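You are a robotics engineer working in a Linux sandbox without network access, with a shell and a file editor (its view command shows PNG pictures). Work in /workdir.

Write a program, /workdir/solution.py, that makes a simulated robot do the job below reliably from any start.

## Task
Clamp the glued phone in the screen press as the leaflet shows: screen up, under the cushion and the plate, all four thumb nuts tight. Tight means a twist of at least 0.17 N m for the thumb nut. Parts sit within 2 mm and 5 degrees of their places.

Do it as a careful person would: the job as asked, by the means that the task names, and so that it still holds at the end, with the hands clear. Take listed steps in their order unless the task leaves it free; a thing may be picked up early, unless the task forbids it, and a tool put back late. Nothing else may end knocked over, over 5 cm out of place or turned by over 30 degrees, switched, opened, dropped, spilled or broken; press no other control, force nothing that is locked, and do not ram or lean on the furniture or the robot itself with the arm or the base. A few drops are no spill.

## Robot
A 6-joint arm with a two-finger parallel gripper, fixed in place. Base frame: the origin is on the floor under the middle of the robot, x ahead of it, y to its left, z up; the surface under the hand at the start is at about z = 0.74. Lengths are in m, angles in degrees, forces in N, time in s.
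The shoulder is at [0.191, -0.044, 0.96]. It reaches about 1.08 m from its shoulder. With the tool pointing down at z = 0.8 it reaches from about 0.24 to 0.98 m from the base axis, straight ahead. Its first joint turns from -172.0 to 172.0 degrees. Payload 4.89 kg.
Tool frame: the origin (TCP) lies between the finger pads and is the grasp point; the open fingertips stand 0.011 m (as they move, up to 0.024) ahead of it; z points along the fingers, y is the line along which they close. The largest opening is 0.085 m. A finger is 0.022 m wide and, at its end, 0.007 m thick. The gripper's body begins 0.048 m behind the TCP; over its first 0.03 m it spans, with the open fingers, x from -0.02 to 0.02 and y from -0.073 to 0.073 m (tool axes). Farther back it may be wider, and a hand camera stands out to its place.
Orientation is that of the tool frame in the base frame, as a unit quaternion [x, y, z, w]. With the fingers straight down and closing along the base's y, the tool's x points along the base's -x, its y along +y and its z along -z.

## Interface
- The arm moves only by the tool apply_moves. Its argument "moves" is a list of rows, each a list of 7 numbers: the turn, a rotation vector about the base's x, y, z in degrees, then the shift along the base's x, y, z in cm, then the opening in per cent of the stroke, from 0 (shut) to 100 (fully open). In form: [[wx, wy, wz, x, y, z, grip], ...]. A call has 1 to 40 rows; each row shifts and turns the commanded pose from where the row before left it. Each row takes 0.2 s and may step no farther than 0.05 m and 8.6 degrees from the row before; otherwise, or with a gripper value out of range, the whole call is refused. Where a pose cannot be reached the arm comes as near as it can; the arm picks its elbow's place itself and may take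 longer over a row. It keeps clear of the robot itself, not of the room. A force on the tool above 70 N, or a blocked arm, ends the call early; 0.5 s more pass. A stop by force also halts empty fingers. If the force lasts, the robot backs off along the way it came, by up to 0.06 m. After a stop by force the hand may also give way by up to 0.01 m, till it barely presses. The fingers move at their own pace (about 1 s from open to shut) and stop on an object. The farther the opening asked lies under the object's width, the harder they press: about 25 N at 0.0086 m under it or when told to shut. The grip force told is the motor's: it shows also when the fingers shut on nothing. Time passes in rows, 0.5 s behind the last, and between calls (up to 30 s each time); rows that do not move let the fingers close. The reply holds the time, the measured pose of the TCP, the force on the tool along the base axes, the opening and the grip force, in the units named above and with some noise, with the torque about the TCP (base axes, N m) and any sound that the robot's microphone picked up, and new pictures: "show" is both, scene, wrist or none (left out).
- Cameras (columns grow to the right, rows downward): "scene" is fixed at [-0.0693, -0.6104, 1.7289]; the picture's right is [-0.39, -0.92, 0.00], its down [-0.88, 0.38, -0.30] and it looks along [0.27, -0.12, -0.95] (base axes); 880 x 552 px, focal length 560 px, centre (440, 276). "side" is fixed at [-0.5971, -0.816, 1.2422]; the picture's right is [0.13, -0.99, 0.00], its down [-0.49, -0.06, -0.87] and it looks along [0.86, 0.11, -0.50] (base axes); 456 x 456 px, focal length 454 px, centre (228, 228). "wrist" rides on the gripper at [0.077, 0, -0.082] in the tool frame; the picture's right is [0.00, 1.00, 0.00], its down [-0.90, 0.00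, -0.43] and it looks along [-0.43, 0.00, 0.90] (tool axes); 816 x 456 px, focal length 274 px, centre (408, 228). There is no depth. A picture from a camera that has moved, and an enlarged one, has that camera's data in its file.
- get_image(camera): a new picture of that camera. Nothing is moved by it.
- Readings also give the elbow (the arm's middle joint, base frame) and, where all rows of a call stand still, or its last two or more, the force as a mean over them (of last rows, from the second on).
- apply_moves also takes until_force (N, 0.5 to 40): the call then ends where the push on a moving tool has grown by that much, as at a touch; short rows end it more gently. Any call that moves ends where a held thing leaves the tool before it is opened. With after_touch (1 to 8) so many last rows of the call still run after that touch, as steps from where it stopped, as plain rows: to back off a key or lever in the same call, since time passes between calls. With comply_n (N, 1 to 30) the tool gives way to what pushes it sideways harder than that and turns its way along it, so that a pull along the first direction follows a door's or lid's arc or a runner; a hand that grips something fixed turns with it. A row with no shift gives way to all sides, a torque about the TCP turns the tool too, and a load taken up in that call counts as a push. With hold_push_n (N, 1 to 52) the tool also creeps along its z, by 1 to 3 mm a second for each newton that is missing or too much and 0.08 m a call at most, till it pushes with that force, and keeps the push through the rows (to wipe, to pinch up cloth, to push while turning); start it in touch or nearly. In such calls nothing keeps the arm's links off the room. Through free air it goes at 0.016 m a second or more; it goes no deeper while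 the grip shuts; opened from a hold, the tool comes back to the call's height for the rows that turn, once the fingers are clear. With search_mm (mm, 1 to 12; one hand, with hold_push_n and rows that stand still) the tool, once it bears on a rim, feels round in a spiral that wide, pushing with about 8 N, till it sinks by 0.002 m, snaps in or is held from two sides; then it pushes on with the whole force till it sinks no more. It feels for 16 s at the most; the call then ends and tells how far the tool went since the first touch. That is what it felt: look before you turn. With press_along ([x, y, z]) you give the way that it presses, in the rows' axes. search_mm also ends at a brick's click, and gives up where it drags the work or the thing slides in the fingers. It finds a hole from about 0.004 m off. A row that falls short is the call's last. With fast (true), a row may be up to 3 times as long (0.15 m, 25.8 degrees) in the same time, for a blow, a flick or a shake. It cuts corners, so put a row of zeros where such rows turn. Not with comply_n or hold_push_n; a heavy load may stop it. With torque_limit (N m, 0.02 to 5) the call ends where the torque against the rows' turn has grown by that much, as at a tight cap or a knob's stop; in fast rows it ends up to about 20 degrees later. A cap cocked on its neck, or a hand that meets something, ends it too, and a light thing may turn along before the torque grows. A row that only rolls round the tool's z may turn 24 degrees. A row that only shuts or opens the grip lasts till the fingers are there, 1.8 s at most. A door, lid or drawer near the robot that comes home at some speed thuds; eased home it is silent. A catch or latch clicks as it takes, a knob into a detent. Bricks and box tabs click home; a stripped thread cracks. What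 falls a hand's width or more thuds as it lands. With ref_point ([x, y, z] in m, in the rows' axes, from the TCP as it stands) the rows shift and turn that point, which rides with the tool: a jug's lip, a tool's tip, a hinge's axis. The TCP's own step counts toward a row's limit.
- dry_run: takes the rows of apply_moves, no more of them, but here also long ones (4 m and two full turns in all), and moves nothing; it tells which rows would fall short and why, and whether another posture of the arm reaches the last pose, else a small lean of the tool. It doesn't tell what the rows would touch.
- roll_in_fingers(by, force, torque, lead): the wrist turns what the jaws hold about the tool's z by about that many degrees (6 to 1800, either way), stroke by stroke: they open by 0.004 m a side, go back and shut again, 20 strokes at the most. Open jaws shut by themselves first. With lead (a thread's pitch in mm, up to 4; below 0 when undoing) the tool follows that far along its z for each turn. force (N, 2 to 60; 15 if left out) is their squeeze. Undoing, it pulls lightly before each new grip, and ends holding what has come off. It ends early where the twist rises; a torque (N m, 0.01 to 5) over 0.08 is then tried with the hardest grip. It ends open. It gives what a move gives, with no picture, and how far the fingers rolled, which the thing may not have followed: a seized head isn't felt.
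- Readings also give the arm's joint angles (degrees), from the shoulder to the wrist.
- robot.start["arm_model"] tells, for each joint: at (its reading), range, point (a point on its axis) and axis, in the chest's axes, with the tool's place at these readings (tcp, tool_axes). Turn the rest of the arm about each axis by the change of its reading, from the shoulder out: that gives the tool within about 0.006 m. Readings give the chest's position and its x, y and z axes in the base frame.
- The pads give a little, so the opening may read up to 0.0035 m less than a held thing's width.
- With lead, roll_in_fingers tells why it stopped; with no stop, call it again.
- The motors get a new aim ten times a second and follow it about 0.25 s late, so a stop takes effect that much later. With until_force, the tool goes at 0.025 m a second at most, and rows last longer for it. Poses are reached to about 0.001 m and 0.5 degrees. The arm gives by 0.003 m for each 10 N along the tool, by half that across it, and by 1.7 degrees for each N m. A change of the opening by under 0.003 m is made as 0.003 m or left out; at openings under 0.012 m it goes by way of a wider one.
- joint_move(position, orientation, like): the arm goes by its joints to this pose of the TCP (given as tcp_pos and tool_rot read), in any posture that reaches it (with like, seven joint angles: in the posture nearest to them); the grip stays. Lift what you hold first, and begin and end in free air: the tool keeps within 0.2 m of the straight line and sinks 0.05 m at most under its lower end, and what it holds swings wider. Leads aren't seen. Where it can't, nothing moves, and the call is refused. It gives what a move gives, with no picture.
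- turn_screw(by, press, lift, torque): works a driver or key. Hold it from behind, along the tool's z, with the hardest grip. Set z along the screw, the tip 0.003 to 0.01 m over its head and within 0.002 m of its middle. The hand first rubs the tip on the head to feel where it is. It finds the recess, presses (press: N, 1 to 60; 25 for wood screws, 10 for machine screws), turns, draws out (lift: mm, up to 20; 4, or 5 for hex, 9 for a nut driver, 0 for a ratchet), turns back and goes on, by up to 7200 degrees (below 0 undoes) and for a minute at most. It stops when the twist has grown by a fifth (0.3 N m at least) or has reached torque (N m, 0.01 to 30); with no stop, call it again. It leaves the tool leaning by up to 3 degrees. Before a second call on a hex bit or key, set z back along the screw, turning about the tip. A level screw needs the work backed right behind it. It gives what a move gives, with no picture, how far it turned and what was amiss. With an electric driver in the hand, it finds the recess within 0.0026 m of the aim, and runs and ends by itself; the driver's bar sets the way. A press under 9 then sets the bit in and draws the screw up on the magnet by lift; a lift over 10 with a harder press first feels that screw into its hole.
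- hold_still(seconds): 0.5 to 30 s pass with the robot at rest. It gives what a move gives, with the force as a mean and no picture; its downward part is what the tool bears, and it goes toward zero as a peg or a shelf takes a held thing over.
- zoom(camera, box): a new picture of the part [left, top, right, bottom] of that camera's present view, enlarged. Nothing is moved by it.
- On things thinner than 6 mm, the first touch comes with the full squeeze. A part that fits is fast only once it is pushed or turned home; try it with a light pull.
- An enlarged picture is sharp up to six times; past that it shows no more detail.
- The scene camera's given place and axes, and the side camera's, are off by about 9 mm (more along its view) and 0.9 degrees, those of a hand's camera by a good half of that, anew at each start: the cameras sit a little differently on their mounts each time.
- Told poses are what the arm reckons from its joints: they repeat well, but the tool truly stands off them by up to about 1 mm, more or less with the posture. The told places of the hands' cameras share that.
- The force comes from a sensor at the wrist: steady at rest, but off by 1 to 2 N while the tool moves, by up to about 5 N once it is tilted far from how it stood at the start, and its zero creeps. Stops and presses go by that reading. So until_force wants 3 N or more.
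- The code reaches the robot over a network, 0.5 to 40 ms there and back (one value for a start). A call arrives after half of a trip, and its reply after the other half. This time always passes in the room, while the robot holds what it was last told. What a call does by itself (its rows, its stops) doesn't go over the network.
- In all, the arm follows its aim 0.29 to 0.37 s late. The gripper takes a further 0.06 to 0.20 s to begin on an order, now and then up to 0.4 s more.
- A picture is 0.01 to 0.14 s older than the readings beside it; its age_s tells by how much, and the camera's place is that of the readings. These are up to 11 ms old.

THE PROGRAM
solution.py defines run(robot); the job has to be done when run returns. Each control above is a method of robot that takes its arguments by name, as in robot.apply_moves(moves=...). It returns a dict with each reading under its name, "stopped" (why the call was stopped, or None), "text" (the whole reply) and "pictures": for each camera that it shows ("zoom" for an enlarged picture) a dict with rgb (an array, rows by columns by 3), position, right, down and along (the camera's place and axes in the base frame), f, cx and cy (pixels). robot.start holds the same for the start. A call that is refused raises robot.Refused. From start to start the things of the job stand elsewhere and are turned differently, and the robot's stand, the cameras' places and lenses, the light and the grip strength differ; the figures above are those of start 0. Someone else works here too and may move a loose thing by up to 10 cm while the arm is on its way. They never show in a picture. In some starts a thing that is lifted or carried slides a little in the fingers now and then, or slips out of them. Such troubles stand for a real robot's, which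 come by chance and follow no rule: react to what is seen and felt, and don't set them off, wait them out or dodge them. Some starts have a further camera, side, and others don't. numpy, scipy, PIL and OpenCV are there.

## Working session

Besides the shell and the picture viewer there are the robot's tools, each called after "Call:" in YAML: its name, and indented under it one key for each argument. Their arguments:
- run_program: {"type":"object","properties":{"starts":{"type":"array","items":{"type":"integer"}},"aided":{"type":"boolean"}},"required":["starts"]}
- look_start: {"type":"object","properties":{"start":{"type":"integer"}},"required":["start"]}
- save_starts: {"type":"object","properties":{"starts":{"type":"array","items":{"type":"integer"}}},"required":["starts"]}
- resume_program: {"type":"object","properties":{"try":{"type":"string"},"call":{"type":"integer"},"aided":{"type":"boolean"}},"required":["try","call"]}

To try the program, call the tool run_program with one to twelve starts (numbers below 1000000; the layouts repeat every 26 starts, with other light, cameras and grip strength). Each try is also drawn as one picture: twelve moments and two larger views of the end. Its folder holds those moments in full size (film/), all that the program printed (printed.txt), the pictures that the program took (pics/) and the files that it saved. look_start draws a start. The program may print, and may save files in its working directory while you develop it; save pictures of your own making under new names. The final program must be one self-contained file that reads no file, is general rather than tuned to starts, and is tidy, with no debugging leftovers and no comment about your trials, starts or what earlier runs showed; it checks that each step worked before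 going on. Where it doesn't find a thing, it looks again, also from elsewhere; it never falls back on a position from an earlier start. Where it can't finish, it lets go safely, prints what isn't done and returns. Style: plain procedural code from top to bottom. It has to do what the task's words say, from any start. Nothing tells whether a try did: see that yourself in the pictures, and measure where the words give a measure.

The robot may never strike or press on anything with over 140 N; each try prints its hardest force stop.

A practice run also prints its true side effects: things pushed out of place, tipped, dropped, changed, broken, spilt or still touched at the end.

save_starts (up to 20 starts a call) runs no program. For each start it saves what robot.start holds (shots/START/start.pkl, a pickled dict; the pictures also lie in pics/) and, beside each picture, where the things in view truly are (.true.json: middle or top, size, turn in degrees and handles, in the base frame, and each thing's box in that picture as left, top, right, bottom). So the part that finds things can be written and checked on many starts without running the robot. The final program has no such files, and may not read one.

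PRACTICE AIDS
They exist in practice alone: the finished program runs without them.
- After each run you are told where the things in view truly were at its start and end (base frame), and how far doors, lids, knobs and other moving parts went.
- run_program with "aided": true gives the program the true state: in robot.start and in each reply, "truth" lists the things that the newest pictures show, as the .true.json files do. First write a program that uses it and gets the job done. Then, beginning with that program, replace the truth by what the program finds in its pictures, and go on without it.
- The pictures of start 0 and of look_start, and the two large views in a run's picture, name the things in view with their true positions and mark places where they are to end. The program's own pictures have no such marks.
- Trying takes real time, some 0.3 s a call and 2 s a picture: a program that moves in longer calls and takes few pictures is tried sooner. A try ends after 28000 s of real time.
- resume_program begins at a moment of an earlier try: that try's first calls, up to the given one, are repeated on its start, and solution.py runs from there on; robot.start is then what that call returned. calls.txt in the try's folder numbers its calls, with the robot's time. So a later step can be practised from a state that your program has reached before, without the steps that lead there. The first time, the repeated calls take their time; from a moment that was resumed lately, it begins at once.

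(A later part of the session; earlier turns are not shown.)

View /workdir/v/m0.jpg

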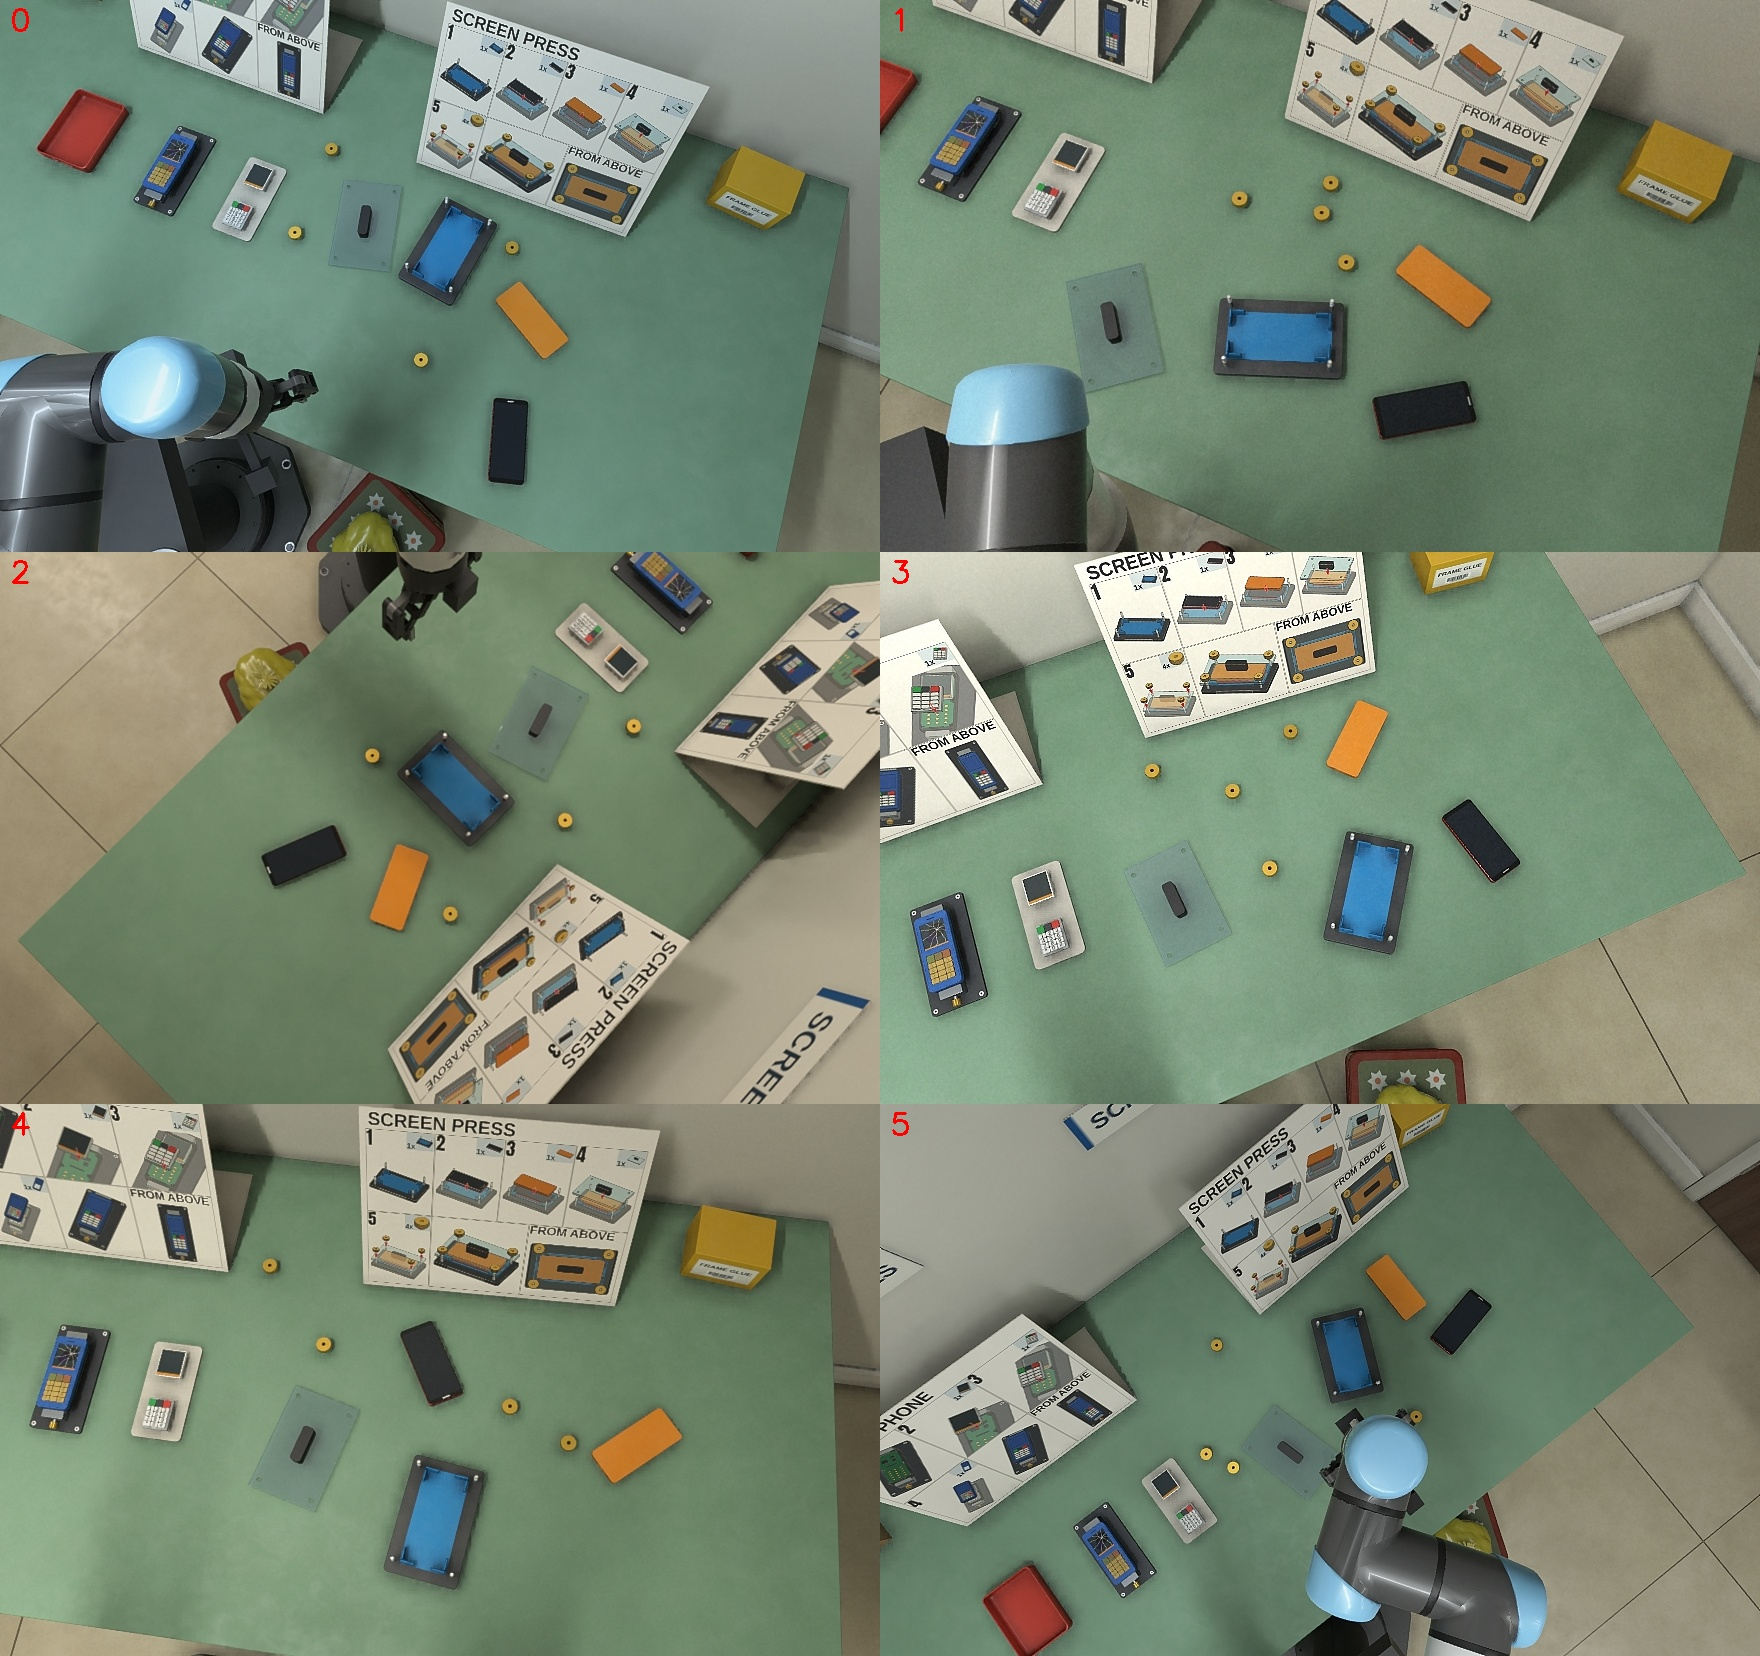

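View /workdir/v/m1.jpg

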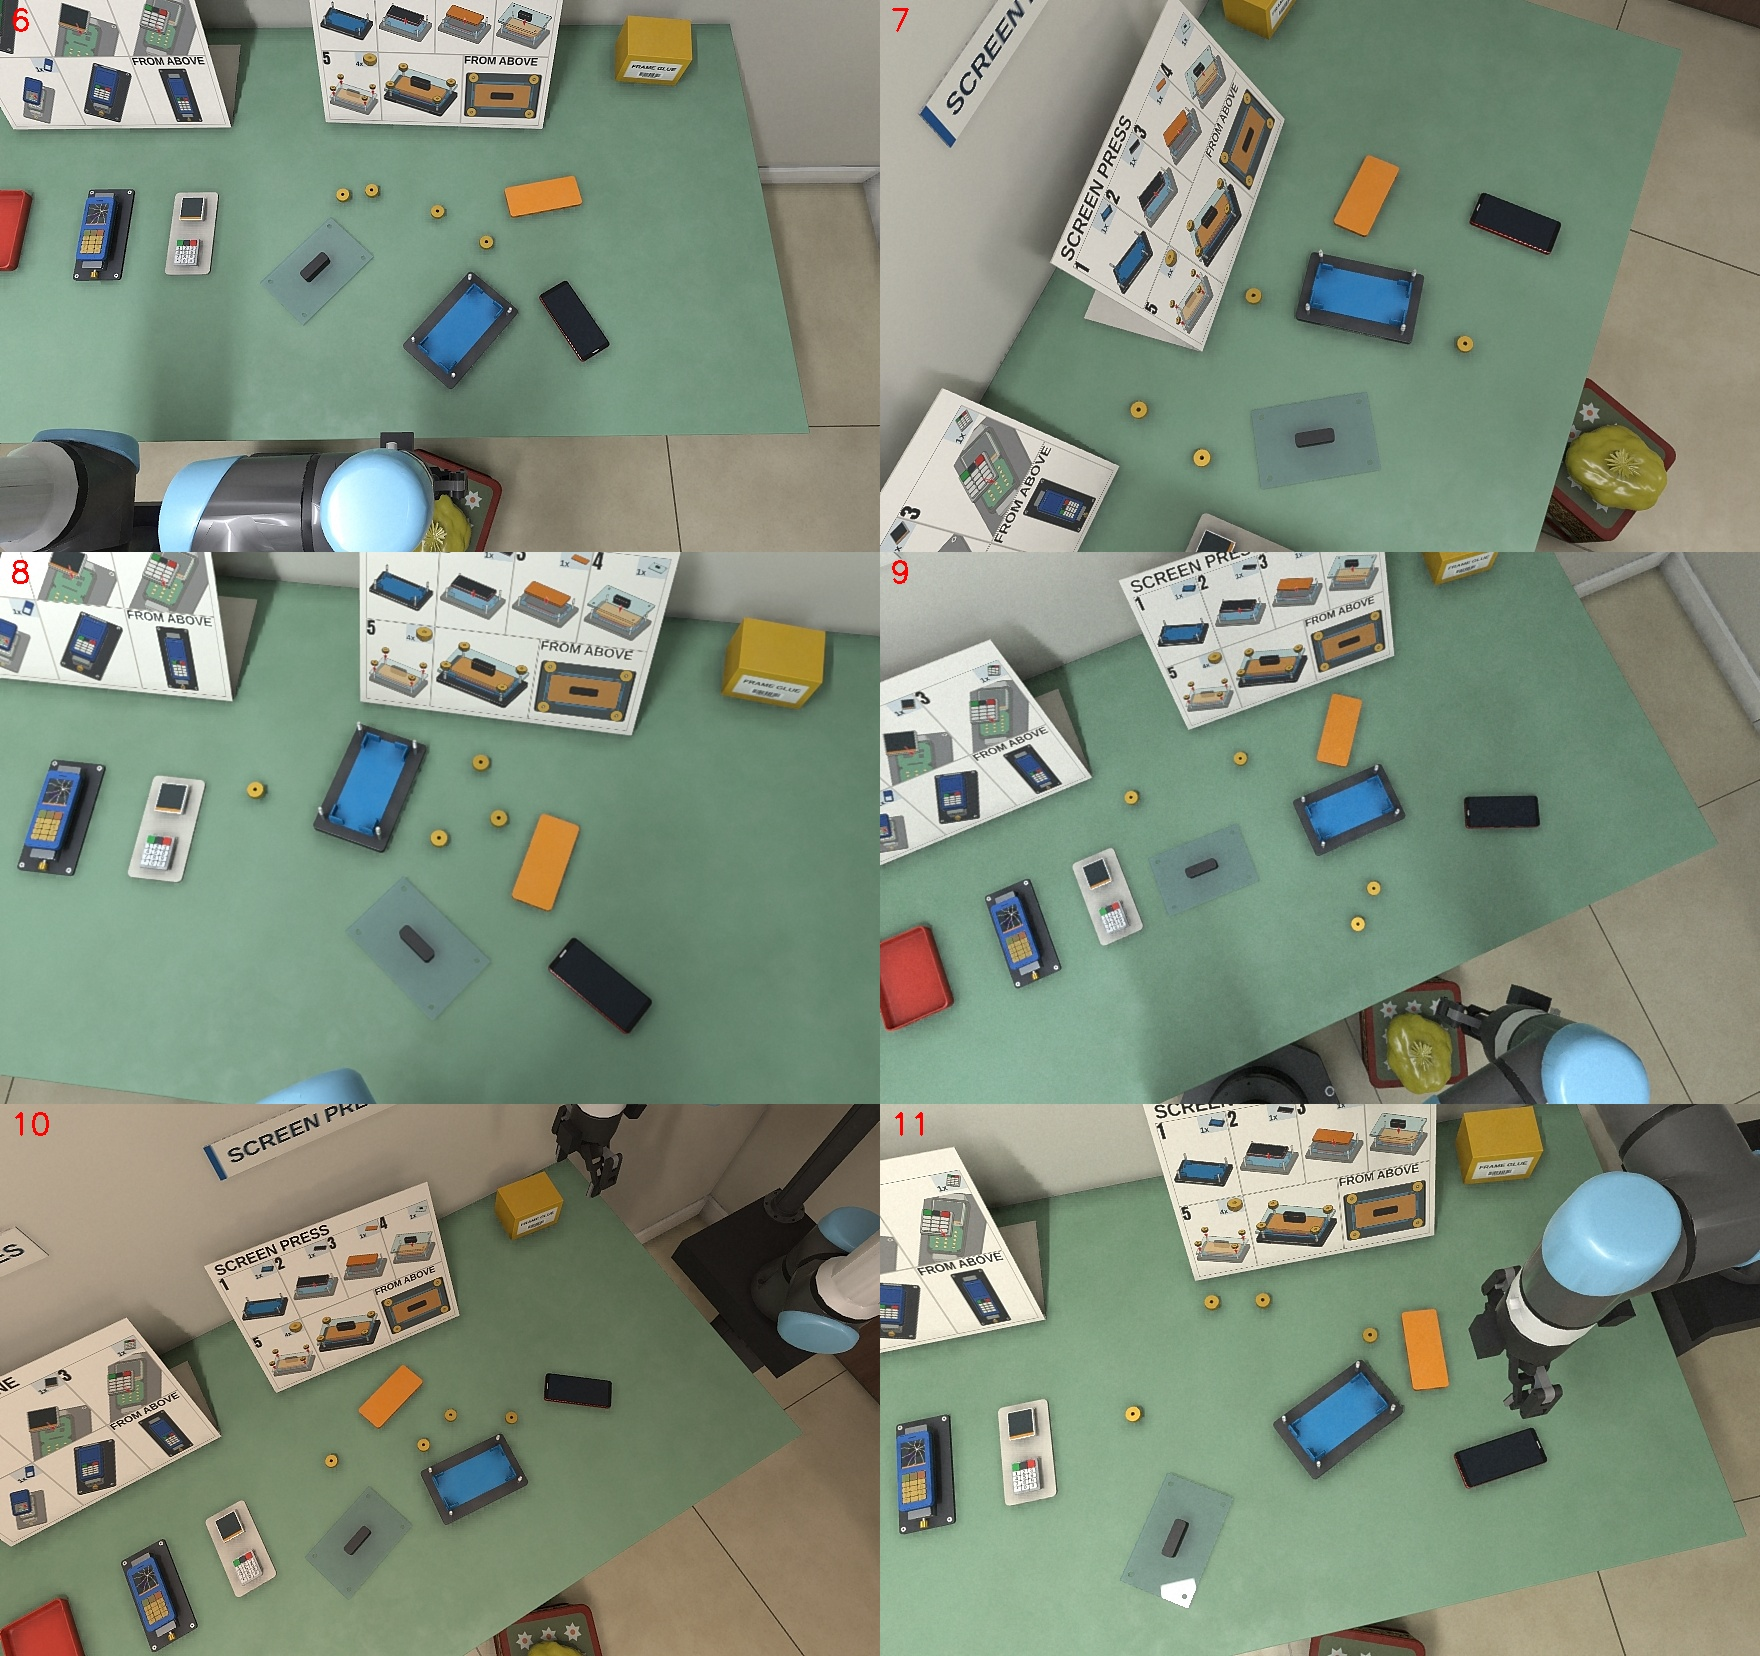

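View /workdir/v/m2.jpg

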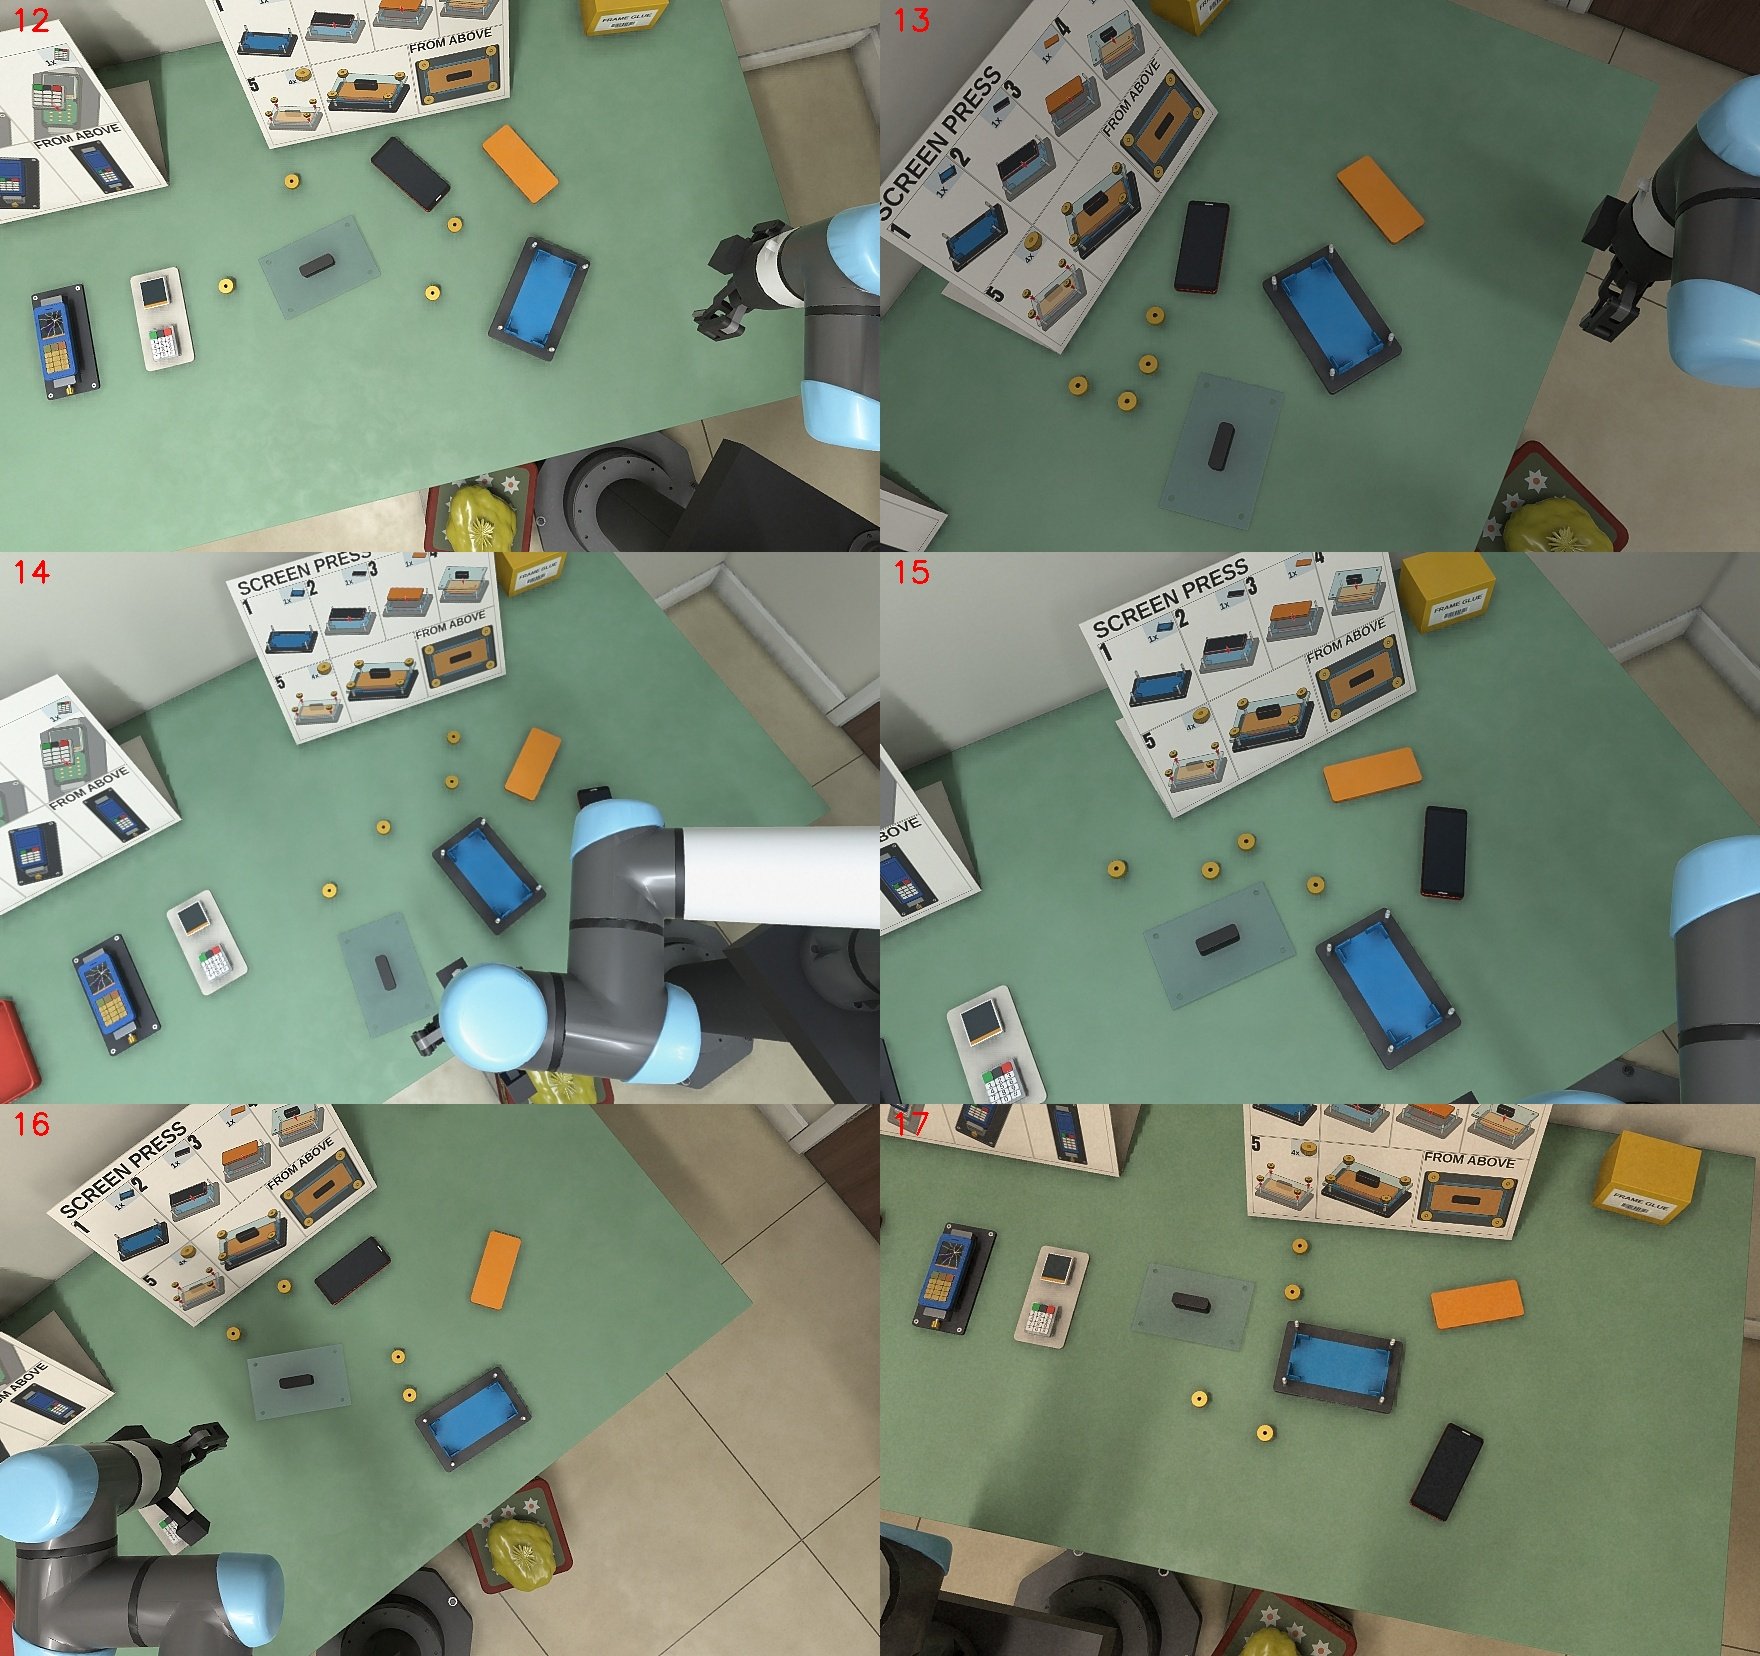

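View /workdir/v/m3.jpg

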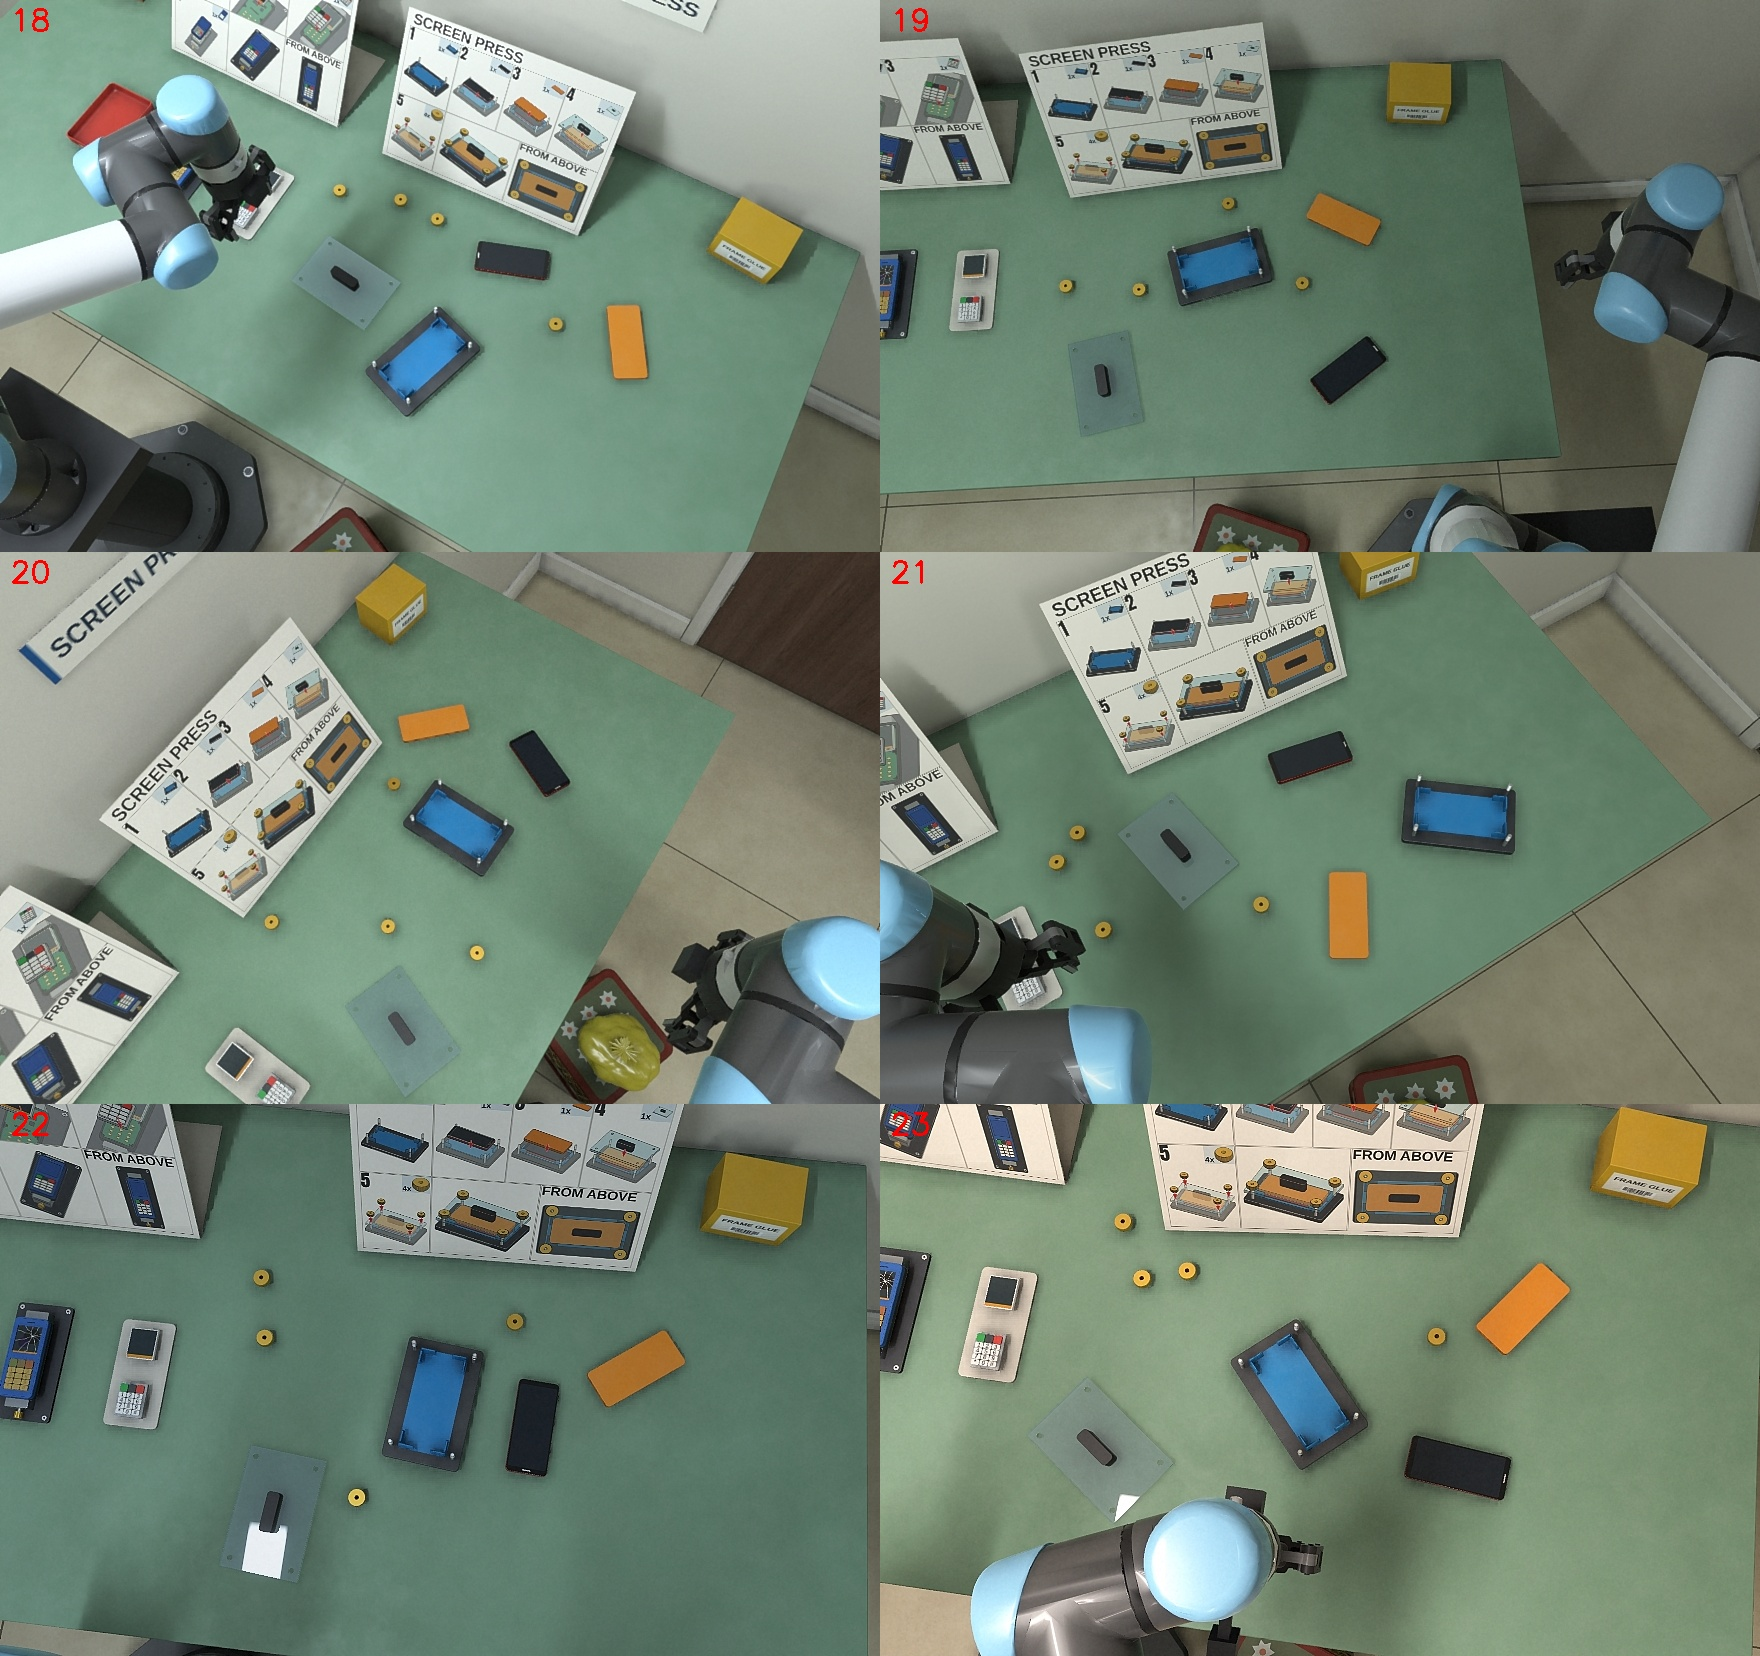

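```bash
cd /workdir; cat > devlib.py <<'E'
import numpy as np, cv2, pickle, time
from scipy.spatial.transform import Rotation as Rot

def down(yaw, lean=0.0):
    """Tool pointing down, camera side (tool x) towards the heading yaw."""
    c, s = np.cos(np.radians(yaw)), np.sin(np.radians(yaw))
    R = np.array([[c, s, 0], [s, -c, 0], [0, 0, -1.0]])
    return R @ Rot.from_euler('y', lean, degrees=True).as_matrix()

class Arm:
    def __init__(s, robot):
        s.r = robot; s.last = robot.start; s.grip = 100
    def pose(s):
        return np.array(s.last['tcp_pos']), Rot.from_quat(s.last['tool_rot']).as_matrix()
    def rows(s, rows, **kw):
        s.last = s.r.apply_moves(moves=[[float(v) for v in r] for r in rows], **kw); return s.last
    def goto(s, p, R=None, grip=None, step=0.045, **kw):
        p0, R0 = s.pose()
        if R is None: R = R0
        if grip is not None: s.grip = grip
        w = Rot.from_matrix(R @ R0.T).as_rotvec(degrees=True); d = np.array(p) - p0
        n = int(max(1, np.ceil(np.linalg.norm(w) / 8), np.ceil(np.linalg.norm(d) / step)))
        return s.rows([[*(w / n), *(100 * d / n), s.grip]] * n, **kw)
def brief(r):
    return ' | '.join(l for l in r['text'].split('\n') if not l.startswith(('chest', 'elbow')))
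def keep(name, pic):
    cv2.imwrite(name + '.png', pic['rgb'][..., ::-1])
    pickle.dump({k: v for k, v in pic.items() if k != 'rgb'}, open(name + '.pkl', 'wb'))
E
cat > e1.py <<'E'
def run(robot):
    a = Arm(robot)
    print(robot.start['truth'])
    z = robot.zoom(camera='scene', box=[410, 0, 720, 240]); keep('leaf', z['pictures']['zoom'])
    print({k:(v if k!='rgb' else v.shape) for k,v in z['pictures']['zoom'].items()}, z.keys())
    T = {}
    for t in robot.start['truth']: T.setdefault(t['name'], []).append(t)
    b = T['press base'][0]
    print(brief(a.goto([0.1,-0.55,1.0], down(128))))
    c = np.array(b['centre'])
    r = a.goto([c[0], c[1], 0.87], down(128), show='wrist'); print(brief(r)); keep('b0', r['pictures']['wrist'])
    z = robot.zoom(camera='wrist', box=[258, 50, 558, 350]); keep('b0z', z['pictures']['zoom'])
    print({k:(v if k!='rgb' else v.shape) for k,v in z['pictures']['zoom'].items()})
    z = robot.zoom(camera='wrist', box=[358, 200, 458, 300]); keep('b0zz', z['pictures']['zoom'])
    print({k:(v if k!='rgb' else v.shape) for k,v in z['pictures']['zoom'].items()})
    z = robot.zoom(camera='wrist', box=[0, 0, 816, 456]); keep('b0zf', z['pictures']['zoom'])
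    print({k:(v if k!='rgb' else v.shape) for k,v in z['pictures']['zoom'].items()})
    r = a.goto([c[0], c[1], 0.84], down(128+90), show='wrist'); print(brief(r)); keep('b1', r['pictures']['wrist'])
    z = robot.zoom(camera='wrist', box=[208, 100, 608, 330]); keep('b1z', z['pictures']['zoom'])
    for name, h in (('press plate', 0.84), ('glued phone', 0.81), ('press cushion', 0.81)):
        t = T[name][0]; c = t['centre']
        a.goto([*a.pose()[0][:2], 0.88])
        r = a.goto([c[0], c[1], 0.88], down(150)); 
        r = a.goto([c[0], c[1], h], show='wrist'); print(brief(r)); keep(name[6:], r['pictures']['wrist'])
        z = robot.zoom(camera='wrist', box=[208, 60, 608, 360]); keep(name[6:]+'z', z['pictures']['zoom'])
    t = T['thumb nut'][3]; c = t['centre']
    a.goto([*a.pose()[0][:2], 0.88])
    a.goto([c[0], c[1], 0.88])
    r = a.goto([c[0], c[1], 0.77], show='wrist'); print(brief(r)); keep('nut', r['pictures']['wrist'])
    z = robot.zoom(camera='wrist', box=[340, 240, 476, 340]); keep('nutz', z['pictures']['zoom'])
    a.goto([c[0], c[1], 0.88])
E
cat devlib.py e1.py > solution.py
```

```text
(no output)
```

Call:
run_program:
  starts: [0]
  aided: true

```text
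start 0: the program ran to its end; ended at 29 s after 25 calls; force stops 0; side effects: none; picture: runs/003_start0/film.png
truly, at the start (base frame, m): press base middle [0.237, -0.769, 0.767], turned 128.0 degrees; glued phone middle [-0.11, -0.728, 0.745], turned -29.0 degrees; press cushion middle [0.06, -0.854, 0.744], turned 14.0 degrees; press plate middle [0.345, -0.649, 0.756], turned 150.0 degrees; thumb nut middle [0.514, -0.644, 0.747], turned -112.0 degrees; thumb nut middle [0.378, -0.523, 0.747], turned -102.0 degrees; thumb nut middle [0.195, -0.878, 0.747], turned 98.0 degrees; thumb nut middle [0.07, -0.646, 0.747], turned 103.0 degrees
truly, at the end (base frame, m): press base middle [0.237, -0.769, 0.767], turned 128.0 degrees; glued phone middle [-0.11, -0.728, 0.745], turned -29.0 degrees; press cushion middle [0.06, -0.854, 0.744], turned 14.0 degrees; press plate middle [0.345, -0.649, 0.756], turned 150.0 degrees; thumb nut middle [0.514, -0.644, 0.747], turned -112.0 degrees; thumb nut middle [0.378, -0.523, 0.747], turned -102.0 degrees; thumb nut middle [0.195, -0.878, 0.747], turned 98.0 degrees; thumb nut middle [0.07, -0.646, 0.747], turned 103.0 degrees; leaflet middle [0.349, -1.002, 0.873], turned -135.0 degrees
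0, 0.0, 63.7, 110.8, 90.0, -34.7] | joints allow a turn about the tool's z of: [210.0, -140.0]
{'position': array([ 0.1896, -0.7082,  0.9498]), 'right': array([7.889e-01, 6.145e-01, 4.000e-04]), 'down': array([ 0.5539, -0.7114,  0.4326]), 'along': array([ 0.2661, -0.341 , -0.9016]), 'f': 416.2, 'cx': 408.0, 'cy': 270.6, 'age_s': 0.097, 'rgb': (456, 816, 3)}
{'position': array([ 0.1896, -0.7082,  0.9496]), 'right': array([7.889e-01, 6.145e-01, 4.000e-04]), 'down': array([ 0.5538, -0.7112,  0.4331]), 'along': array([ 0.2664, -0.3414, -0.9013]), 'f': 1248.7, 'cx': 408.0, 'cy': 127.7, 'age_s': 0.09, 'rgb': (456, 816, 3)}
{'position': array([ 0.1896, -0.7082,  0.9496]), 'right': array([7.889e-01, 6.145e-01, 3.000e-04]), 'down': array([ 0.5538, -0.711 ,  0.4334]), 'along': array([ 0.2665, -0.3417, -0.9012]), 'f': 273.8, 'cx': 408.0, 'cy': 228.0, 'age_s': 0.097, 'rgb': (456, 816, 3)}
time_s: 7.7 | tcp_pos: [0.2371, -0.7693, 0.8409] | tool_rot: [-0.327, 0.945, 0.002, 0.001] | contact_force: [-0.2, 0.5, 0.6] | torque: [-0.08, -0.01, 0.01] | gripper_width: 0.0853 | gripper_force: 0.1 | joint angles: [-86.8, 48.8, 0.0, 64.8, 113.3, 89.9, -125.1] | joints allow a turn about the tool's z of: [300.0, -50.0]
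time_s: 12.1 | tcp_pos: [0.3455, -0.6486, 0.8398] | tool_rot: [0.255, 0.967, -0.002, 0.001] | contact_force: [-0.6, -0.3, 0.3] | torque: [0.05, -0.07, 0.03] | gripper_width: 0.0853 | gripper_force: 0.1 | joint angles: [-77.2, 38.5, 0.0, 84.1, 122.8, 90.0, -47.6] | joints allow a turn about the tool's z of: [220.0, -120.0]
time_s: 17.1 | tcp_pos: [-0.109, -0.7286, 0.8097] | tool_rot: [0.259, 0.966, -0.001, 0.002] | contact_force: [-0.8, -0.5, 0.5] | torque: [0.07, -0.1, 0.02] | gripper_width: 0.0853 | gripper_force: 0.0 | joint angles: [-113.5, 45.3, 0.0, 76.5, 121.9, 89.8, -83.5] | joints allow a turn about the tool's z of: [250.0, -90.0]
time_s: 22.2 | tcp_pos: [0.0599, -0.8549, 0.8101] | tool_rot: [0.26, 0.966, 0.001, -0.001] | contact_force: [-0.5, 0.2, 0.2] | torque: [0.01, -0.06, 0.02] | gripper_width: 0.0853 | gripper_force: 0.2 | joint angles: [-99.0, 60.6, 0.0, 46.6, 107.1, 90.1, -68.9] | joints allow a turn about the tool's z of: [240.0, -100.0]
time_s: 27.4 | tcp_pos: [0.0696, -0.6467, 0.7701] | tool_rot: [0.26, 0.966, 0.004, 0.0] | contact_force: [-0.7, 0.0, 0.3] | torque: [0.0, -0.08, 0.0] | gripper_width: 0.0853 | gripper_force: 0.0 | joint angles: [-101.1, 38.1, 0.0, 97.9, 135.6, 90.0, -71.0] | joints allow a turn about the tool's z of: [240.0, -100.0]
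```

```bash
cd /workdir; ls runs/*/ runs/*/pics; cat runs/003_start0/printed.txt | head -5 | cut -c1-1500; cat runs/003_start0/calls.txt | cut -c1-200; cd runs/003_start0; python3 -c "
import cv2,numpy as np
L=[cv2.imread(n+'.png') for n in ['b0z','b1z','b0zz','platez','phonez','nutz']]
cv2.imwrite('/workdir/v/a.jpg',np.vstack([np.hstack(L[j:j+2]) for j in (0,2,4)]))"
```

```text
runs/003_start0/:
b0.pkl
b0.png
b0z.pkl
b0z.png
b0zf.pkl
b0zf.png
b0zz.pkl
b0zz.png
b1.pkl
b1.png
b1z.pkl
b1z.png
calls.txt
cushion.pkl
cushion.png
cushionz.pkl
cushionz.png
film
film.png
leaf.pkl
leaf.png
nut.pkl
nut.png
nutz.pkl
nutz.png
phone.pkl
phone.png
phonez.pkl
phonez.png
pics
plate.pkl
plate.png
platez.pkl
platez.png
printed.txt
solution.py

runs/003_start0/pics:
000_scene.json
000_scene.png
000_side.json
000_side.png
000_wrist.json
000_wrist.png
001_zoom.json
001_zoom.png
003_wrist.json
003_wrist.png
004_zoom.json
004_zoom.png
005_zoom.json
005_zoom.png
006_zoom.json
006_zoom.png
007_wrist.json
007_wrist.png
009_zoom.json
009_zoom.png
012_wrist.json
012_wrist.png
013_zoom.json
013_zoom.png
017_wrist.json
017_wrist.png
018_zoom.json
018_zoom.png
022_wrist.json
022_wrist.png
023_zoom.json
023_zoom.png
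027_wrist.json
027_wrist.png
028_zoom.json
028_zoom.png
[{'name': 'press base', 'centre': [0.237, -0.769, 0.767], 'size': [0.18, 0.112, 0.053], 'yaw': 128.0, 'tilt': 0, 'foot_top_z': [0.74, 0.793]}, {'name': 'glued phone', 'centre': [-0.11, -0.728, 0.745], 'size': [0.136, 0.059, 0.01], 'yaw': -29.0, 'tilt': 0, 'foot_top_z': [0.74, 0.75]}, {'name': 'press cushion', 'centre': [0.06, -0.854, 0.744], 'size': [0.136, 0.059, 0.009], 'yaw': 14.0, 'tilt': 0, 'foot_top_z': [0.74, 0.749]}, {'name': 'press plate', 'centre': [0.345, -0.649, 0.756], 'size': [0.172, 0.112, 0.032], 'yaw': 150.0, 'tilt': 0, 'foot_top_z': [0.74, 0.772]}, {'name': 'thumb nut', 'centre': [0.514, -0.644, 0.747], 'size': [0.025, 0.025, 0.015], 'yaw': -112.0, 'tilt': 0, 'foot_top_z': [0.74, 0.755]}, {'name': 'thumb nut', 'centre': [0.378, -0.523, 0.747], 'size': [0.025, 0.025, 0.015], 'yaw': -102.0, 'tilt': 0, 'foot_top_z': [0.74, 0.755]}, {'name': 'thumb nut', 'centre': [0.195, -0.878, 0.747], 'size': [0.025, 0.025, 0.015], 'yaw': 98.0, 'tilt': 0, 'foot_top_z': [0.74, 0.755]}, {'name': 'thumb nut', 'centre': [0.07, -0.646, 0.747], 'size': [0.025, 0.025, 0.015], 'yaw': 103.0, 'tilt': 0, 'foot_top_z': [0.74, 0.755]}]
{'position': array([-0.0693, -0.6104,  1.7289]), 'right': array([-0.3949, -0.9187,  0.    ]), 'down': array([-0.877,  0.377, -0.298]), 'along': array([ 0.2738, -0.1177, -0.9546]), 'f': 1287.3, 'cx': 152.5, 'cy': 634.8, 'age_s': 0.091, 'rgb': (552, 880, 3)} dict_keys(['stopped', 'text', '2.30 times; it has an f, cx and cy of its own', 'truth', 'pictures'])
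time_s: 2.3 | tcp_pos: [0.1003, -0.55, 1.0001] | tool_rot: [0.439, 0.898, 0.002, -0.003] | contact_force: [-0.4, 0.2, 0.0] | torque: [-0.03, -0.02, 0.0] | gripper_width: 0.0853 | gripper_force: 0.1 | joint angles: [-99.8, 9.3, 0.0, 101.1, 110.1, 90.2, -47.7] | joints allow a turn about the tool's z of: [220.0, -120.0]
time_s: 4.4 | tcp_pos: [0.2375, -0.769, 0.8691] | tool_rot: [0.439, 0.898, 0.0, 0.0] | contact_force: [-1.2, 0.2, 0.0] | torque: [-0.03, -0.16, 0.0] | gripper_width: 0.0853 | gripper_force: 0.0 | joint angles: [-86.8, 47.0, 0.0, 63.7, 110.8, 90.0, -34.7] | joints allow a turn about the tool's z of: [210.0, -140.0]
{'position': array([ 0.1896, -0.7082,  0.9498]), 'right': array([7.889e-01, 6.145e-01, 4.000e-04]), 'down': array([ 0.5539, -0.7114,  0.4326]), 'along': array([ 0.2661, -0.341 , -0.9016]), 'f': 416.2, 'cx': 408.0, 'cy': 270.6, 'age_s': 0.097, 'rgb': (456, 816, 3)}
1 0.1 s zoom
2 2.3 s apply_moves
3 4.4 s apply_moves
4 4.4 s zoom
5 4.5 s zoom
6 4.5 s zoom
7 7.7 s apply_moves
8 7.7 s zoom
9 8.7 s apply_moves
10 11.2 s apply_moves
11 12.1 s apply_moves
12 12.1 s zoom
13 13.1 s apply_moves
14 16.0 s apply_moves
15 17.1 s apply_moves
16 17.1 s zoom
17 18.3 s apply_moves
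18 21.0 s apply_moves
19 22.2 s apply_moves
20 22.2 s zoom
21 24.4 s apply_moves
22 26.1 s apply_moves
23 27.4 s apply_moves
24 27.4 s zoom
25 28.8 s apply_moves
```

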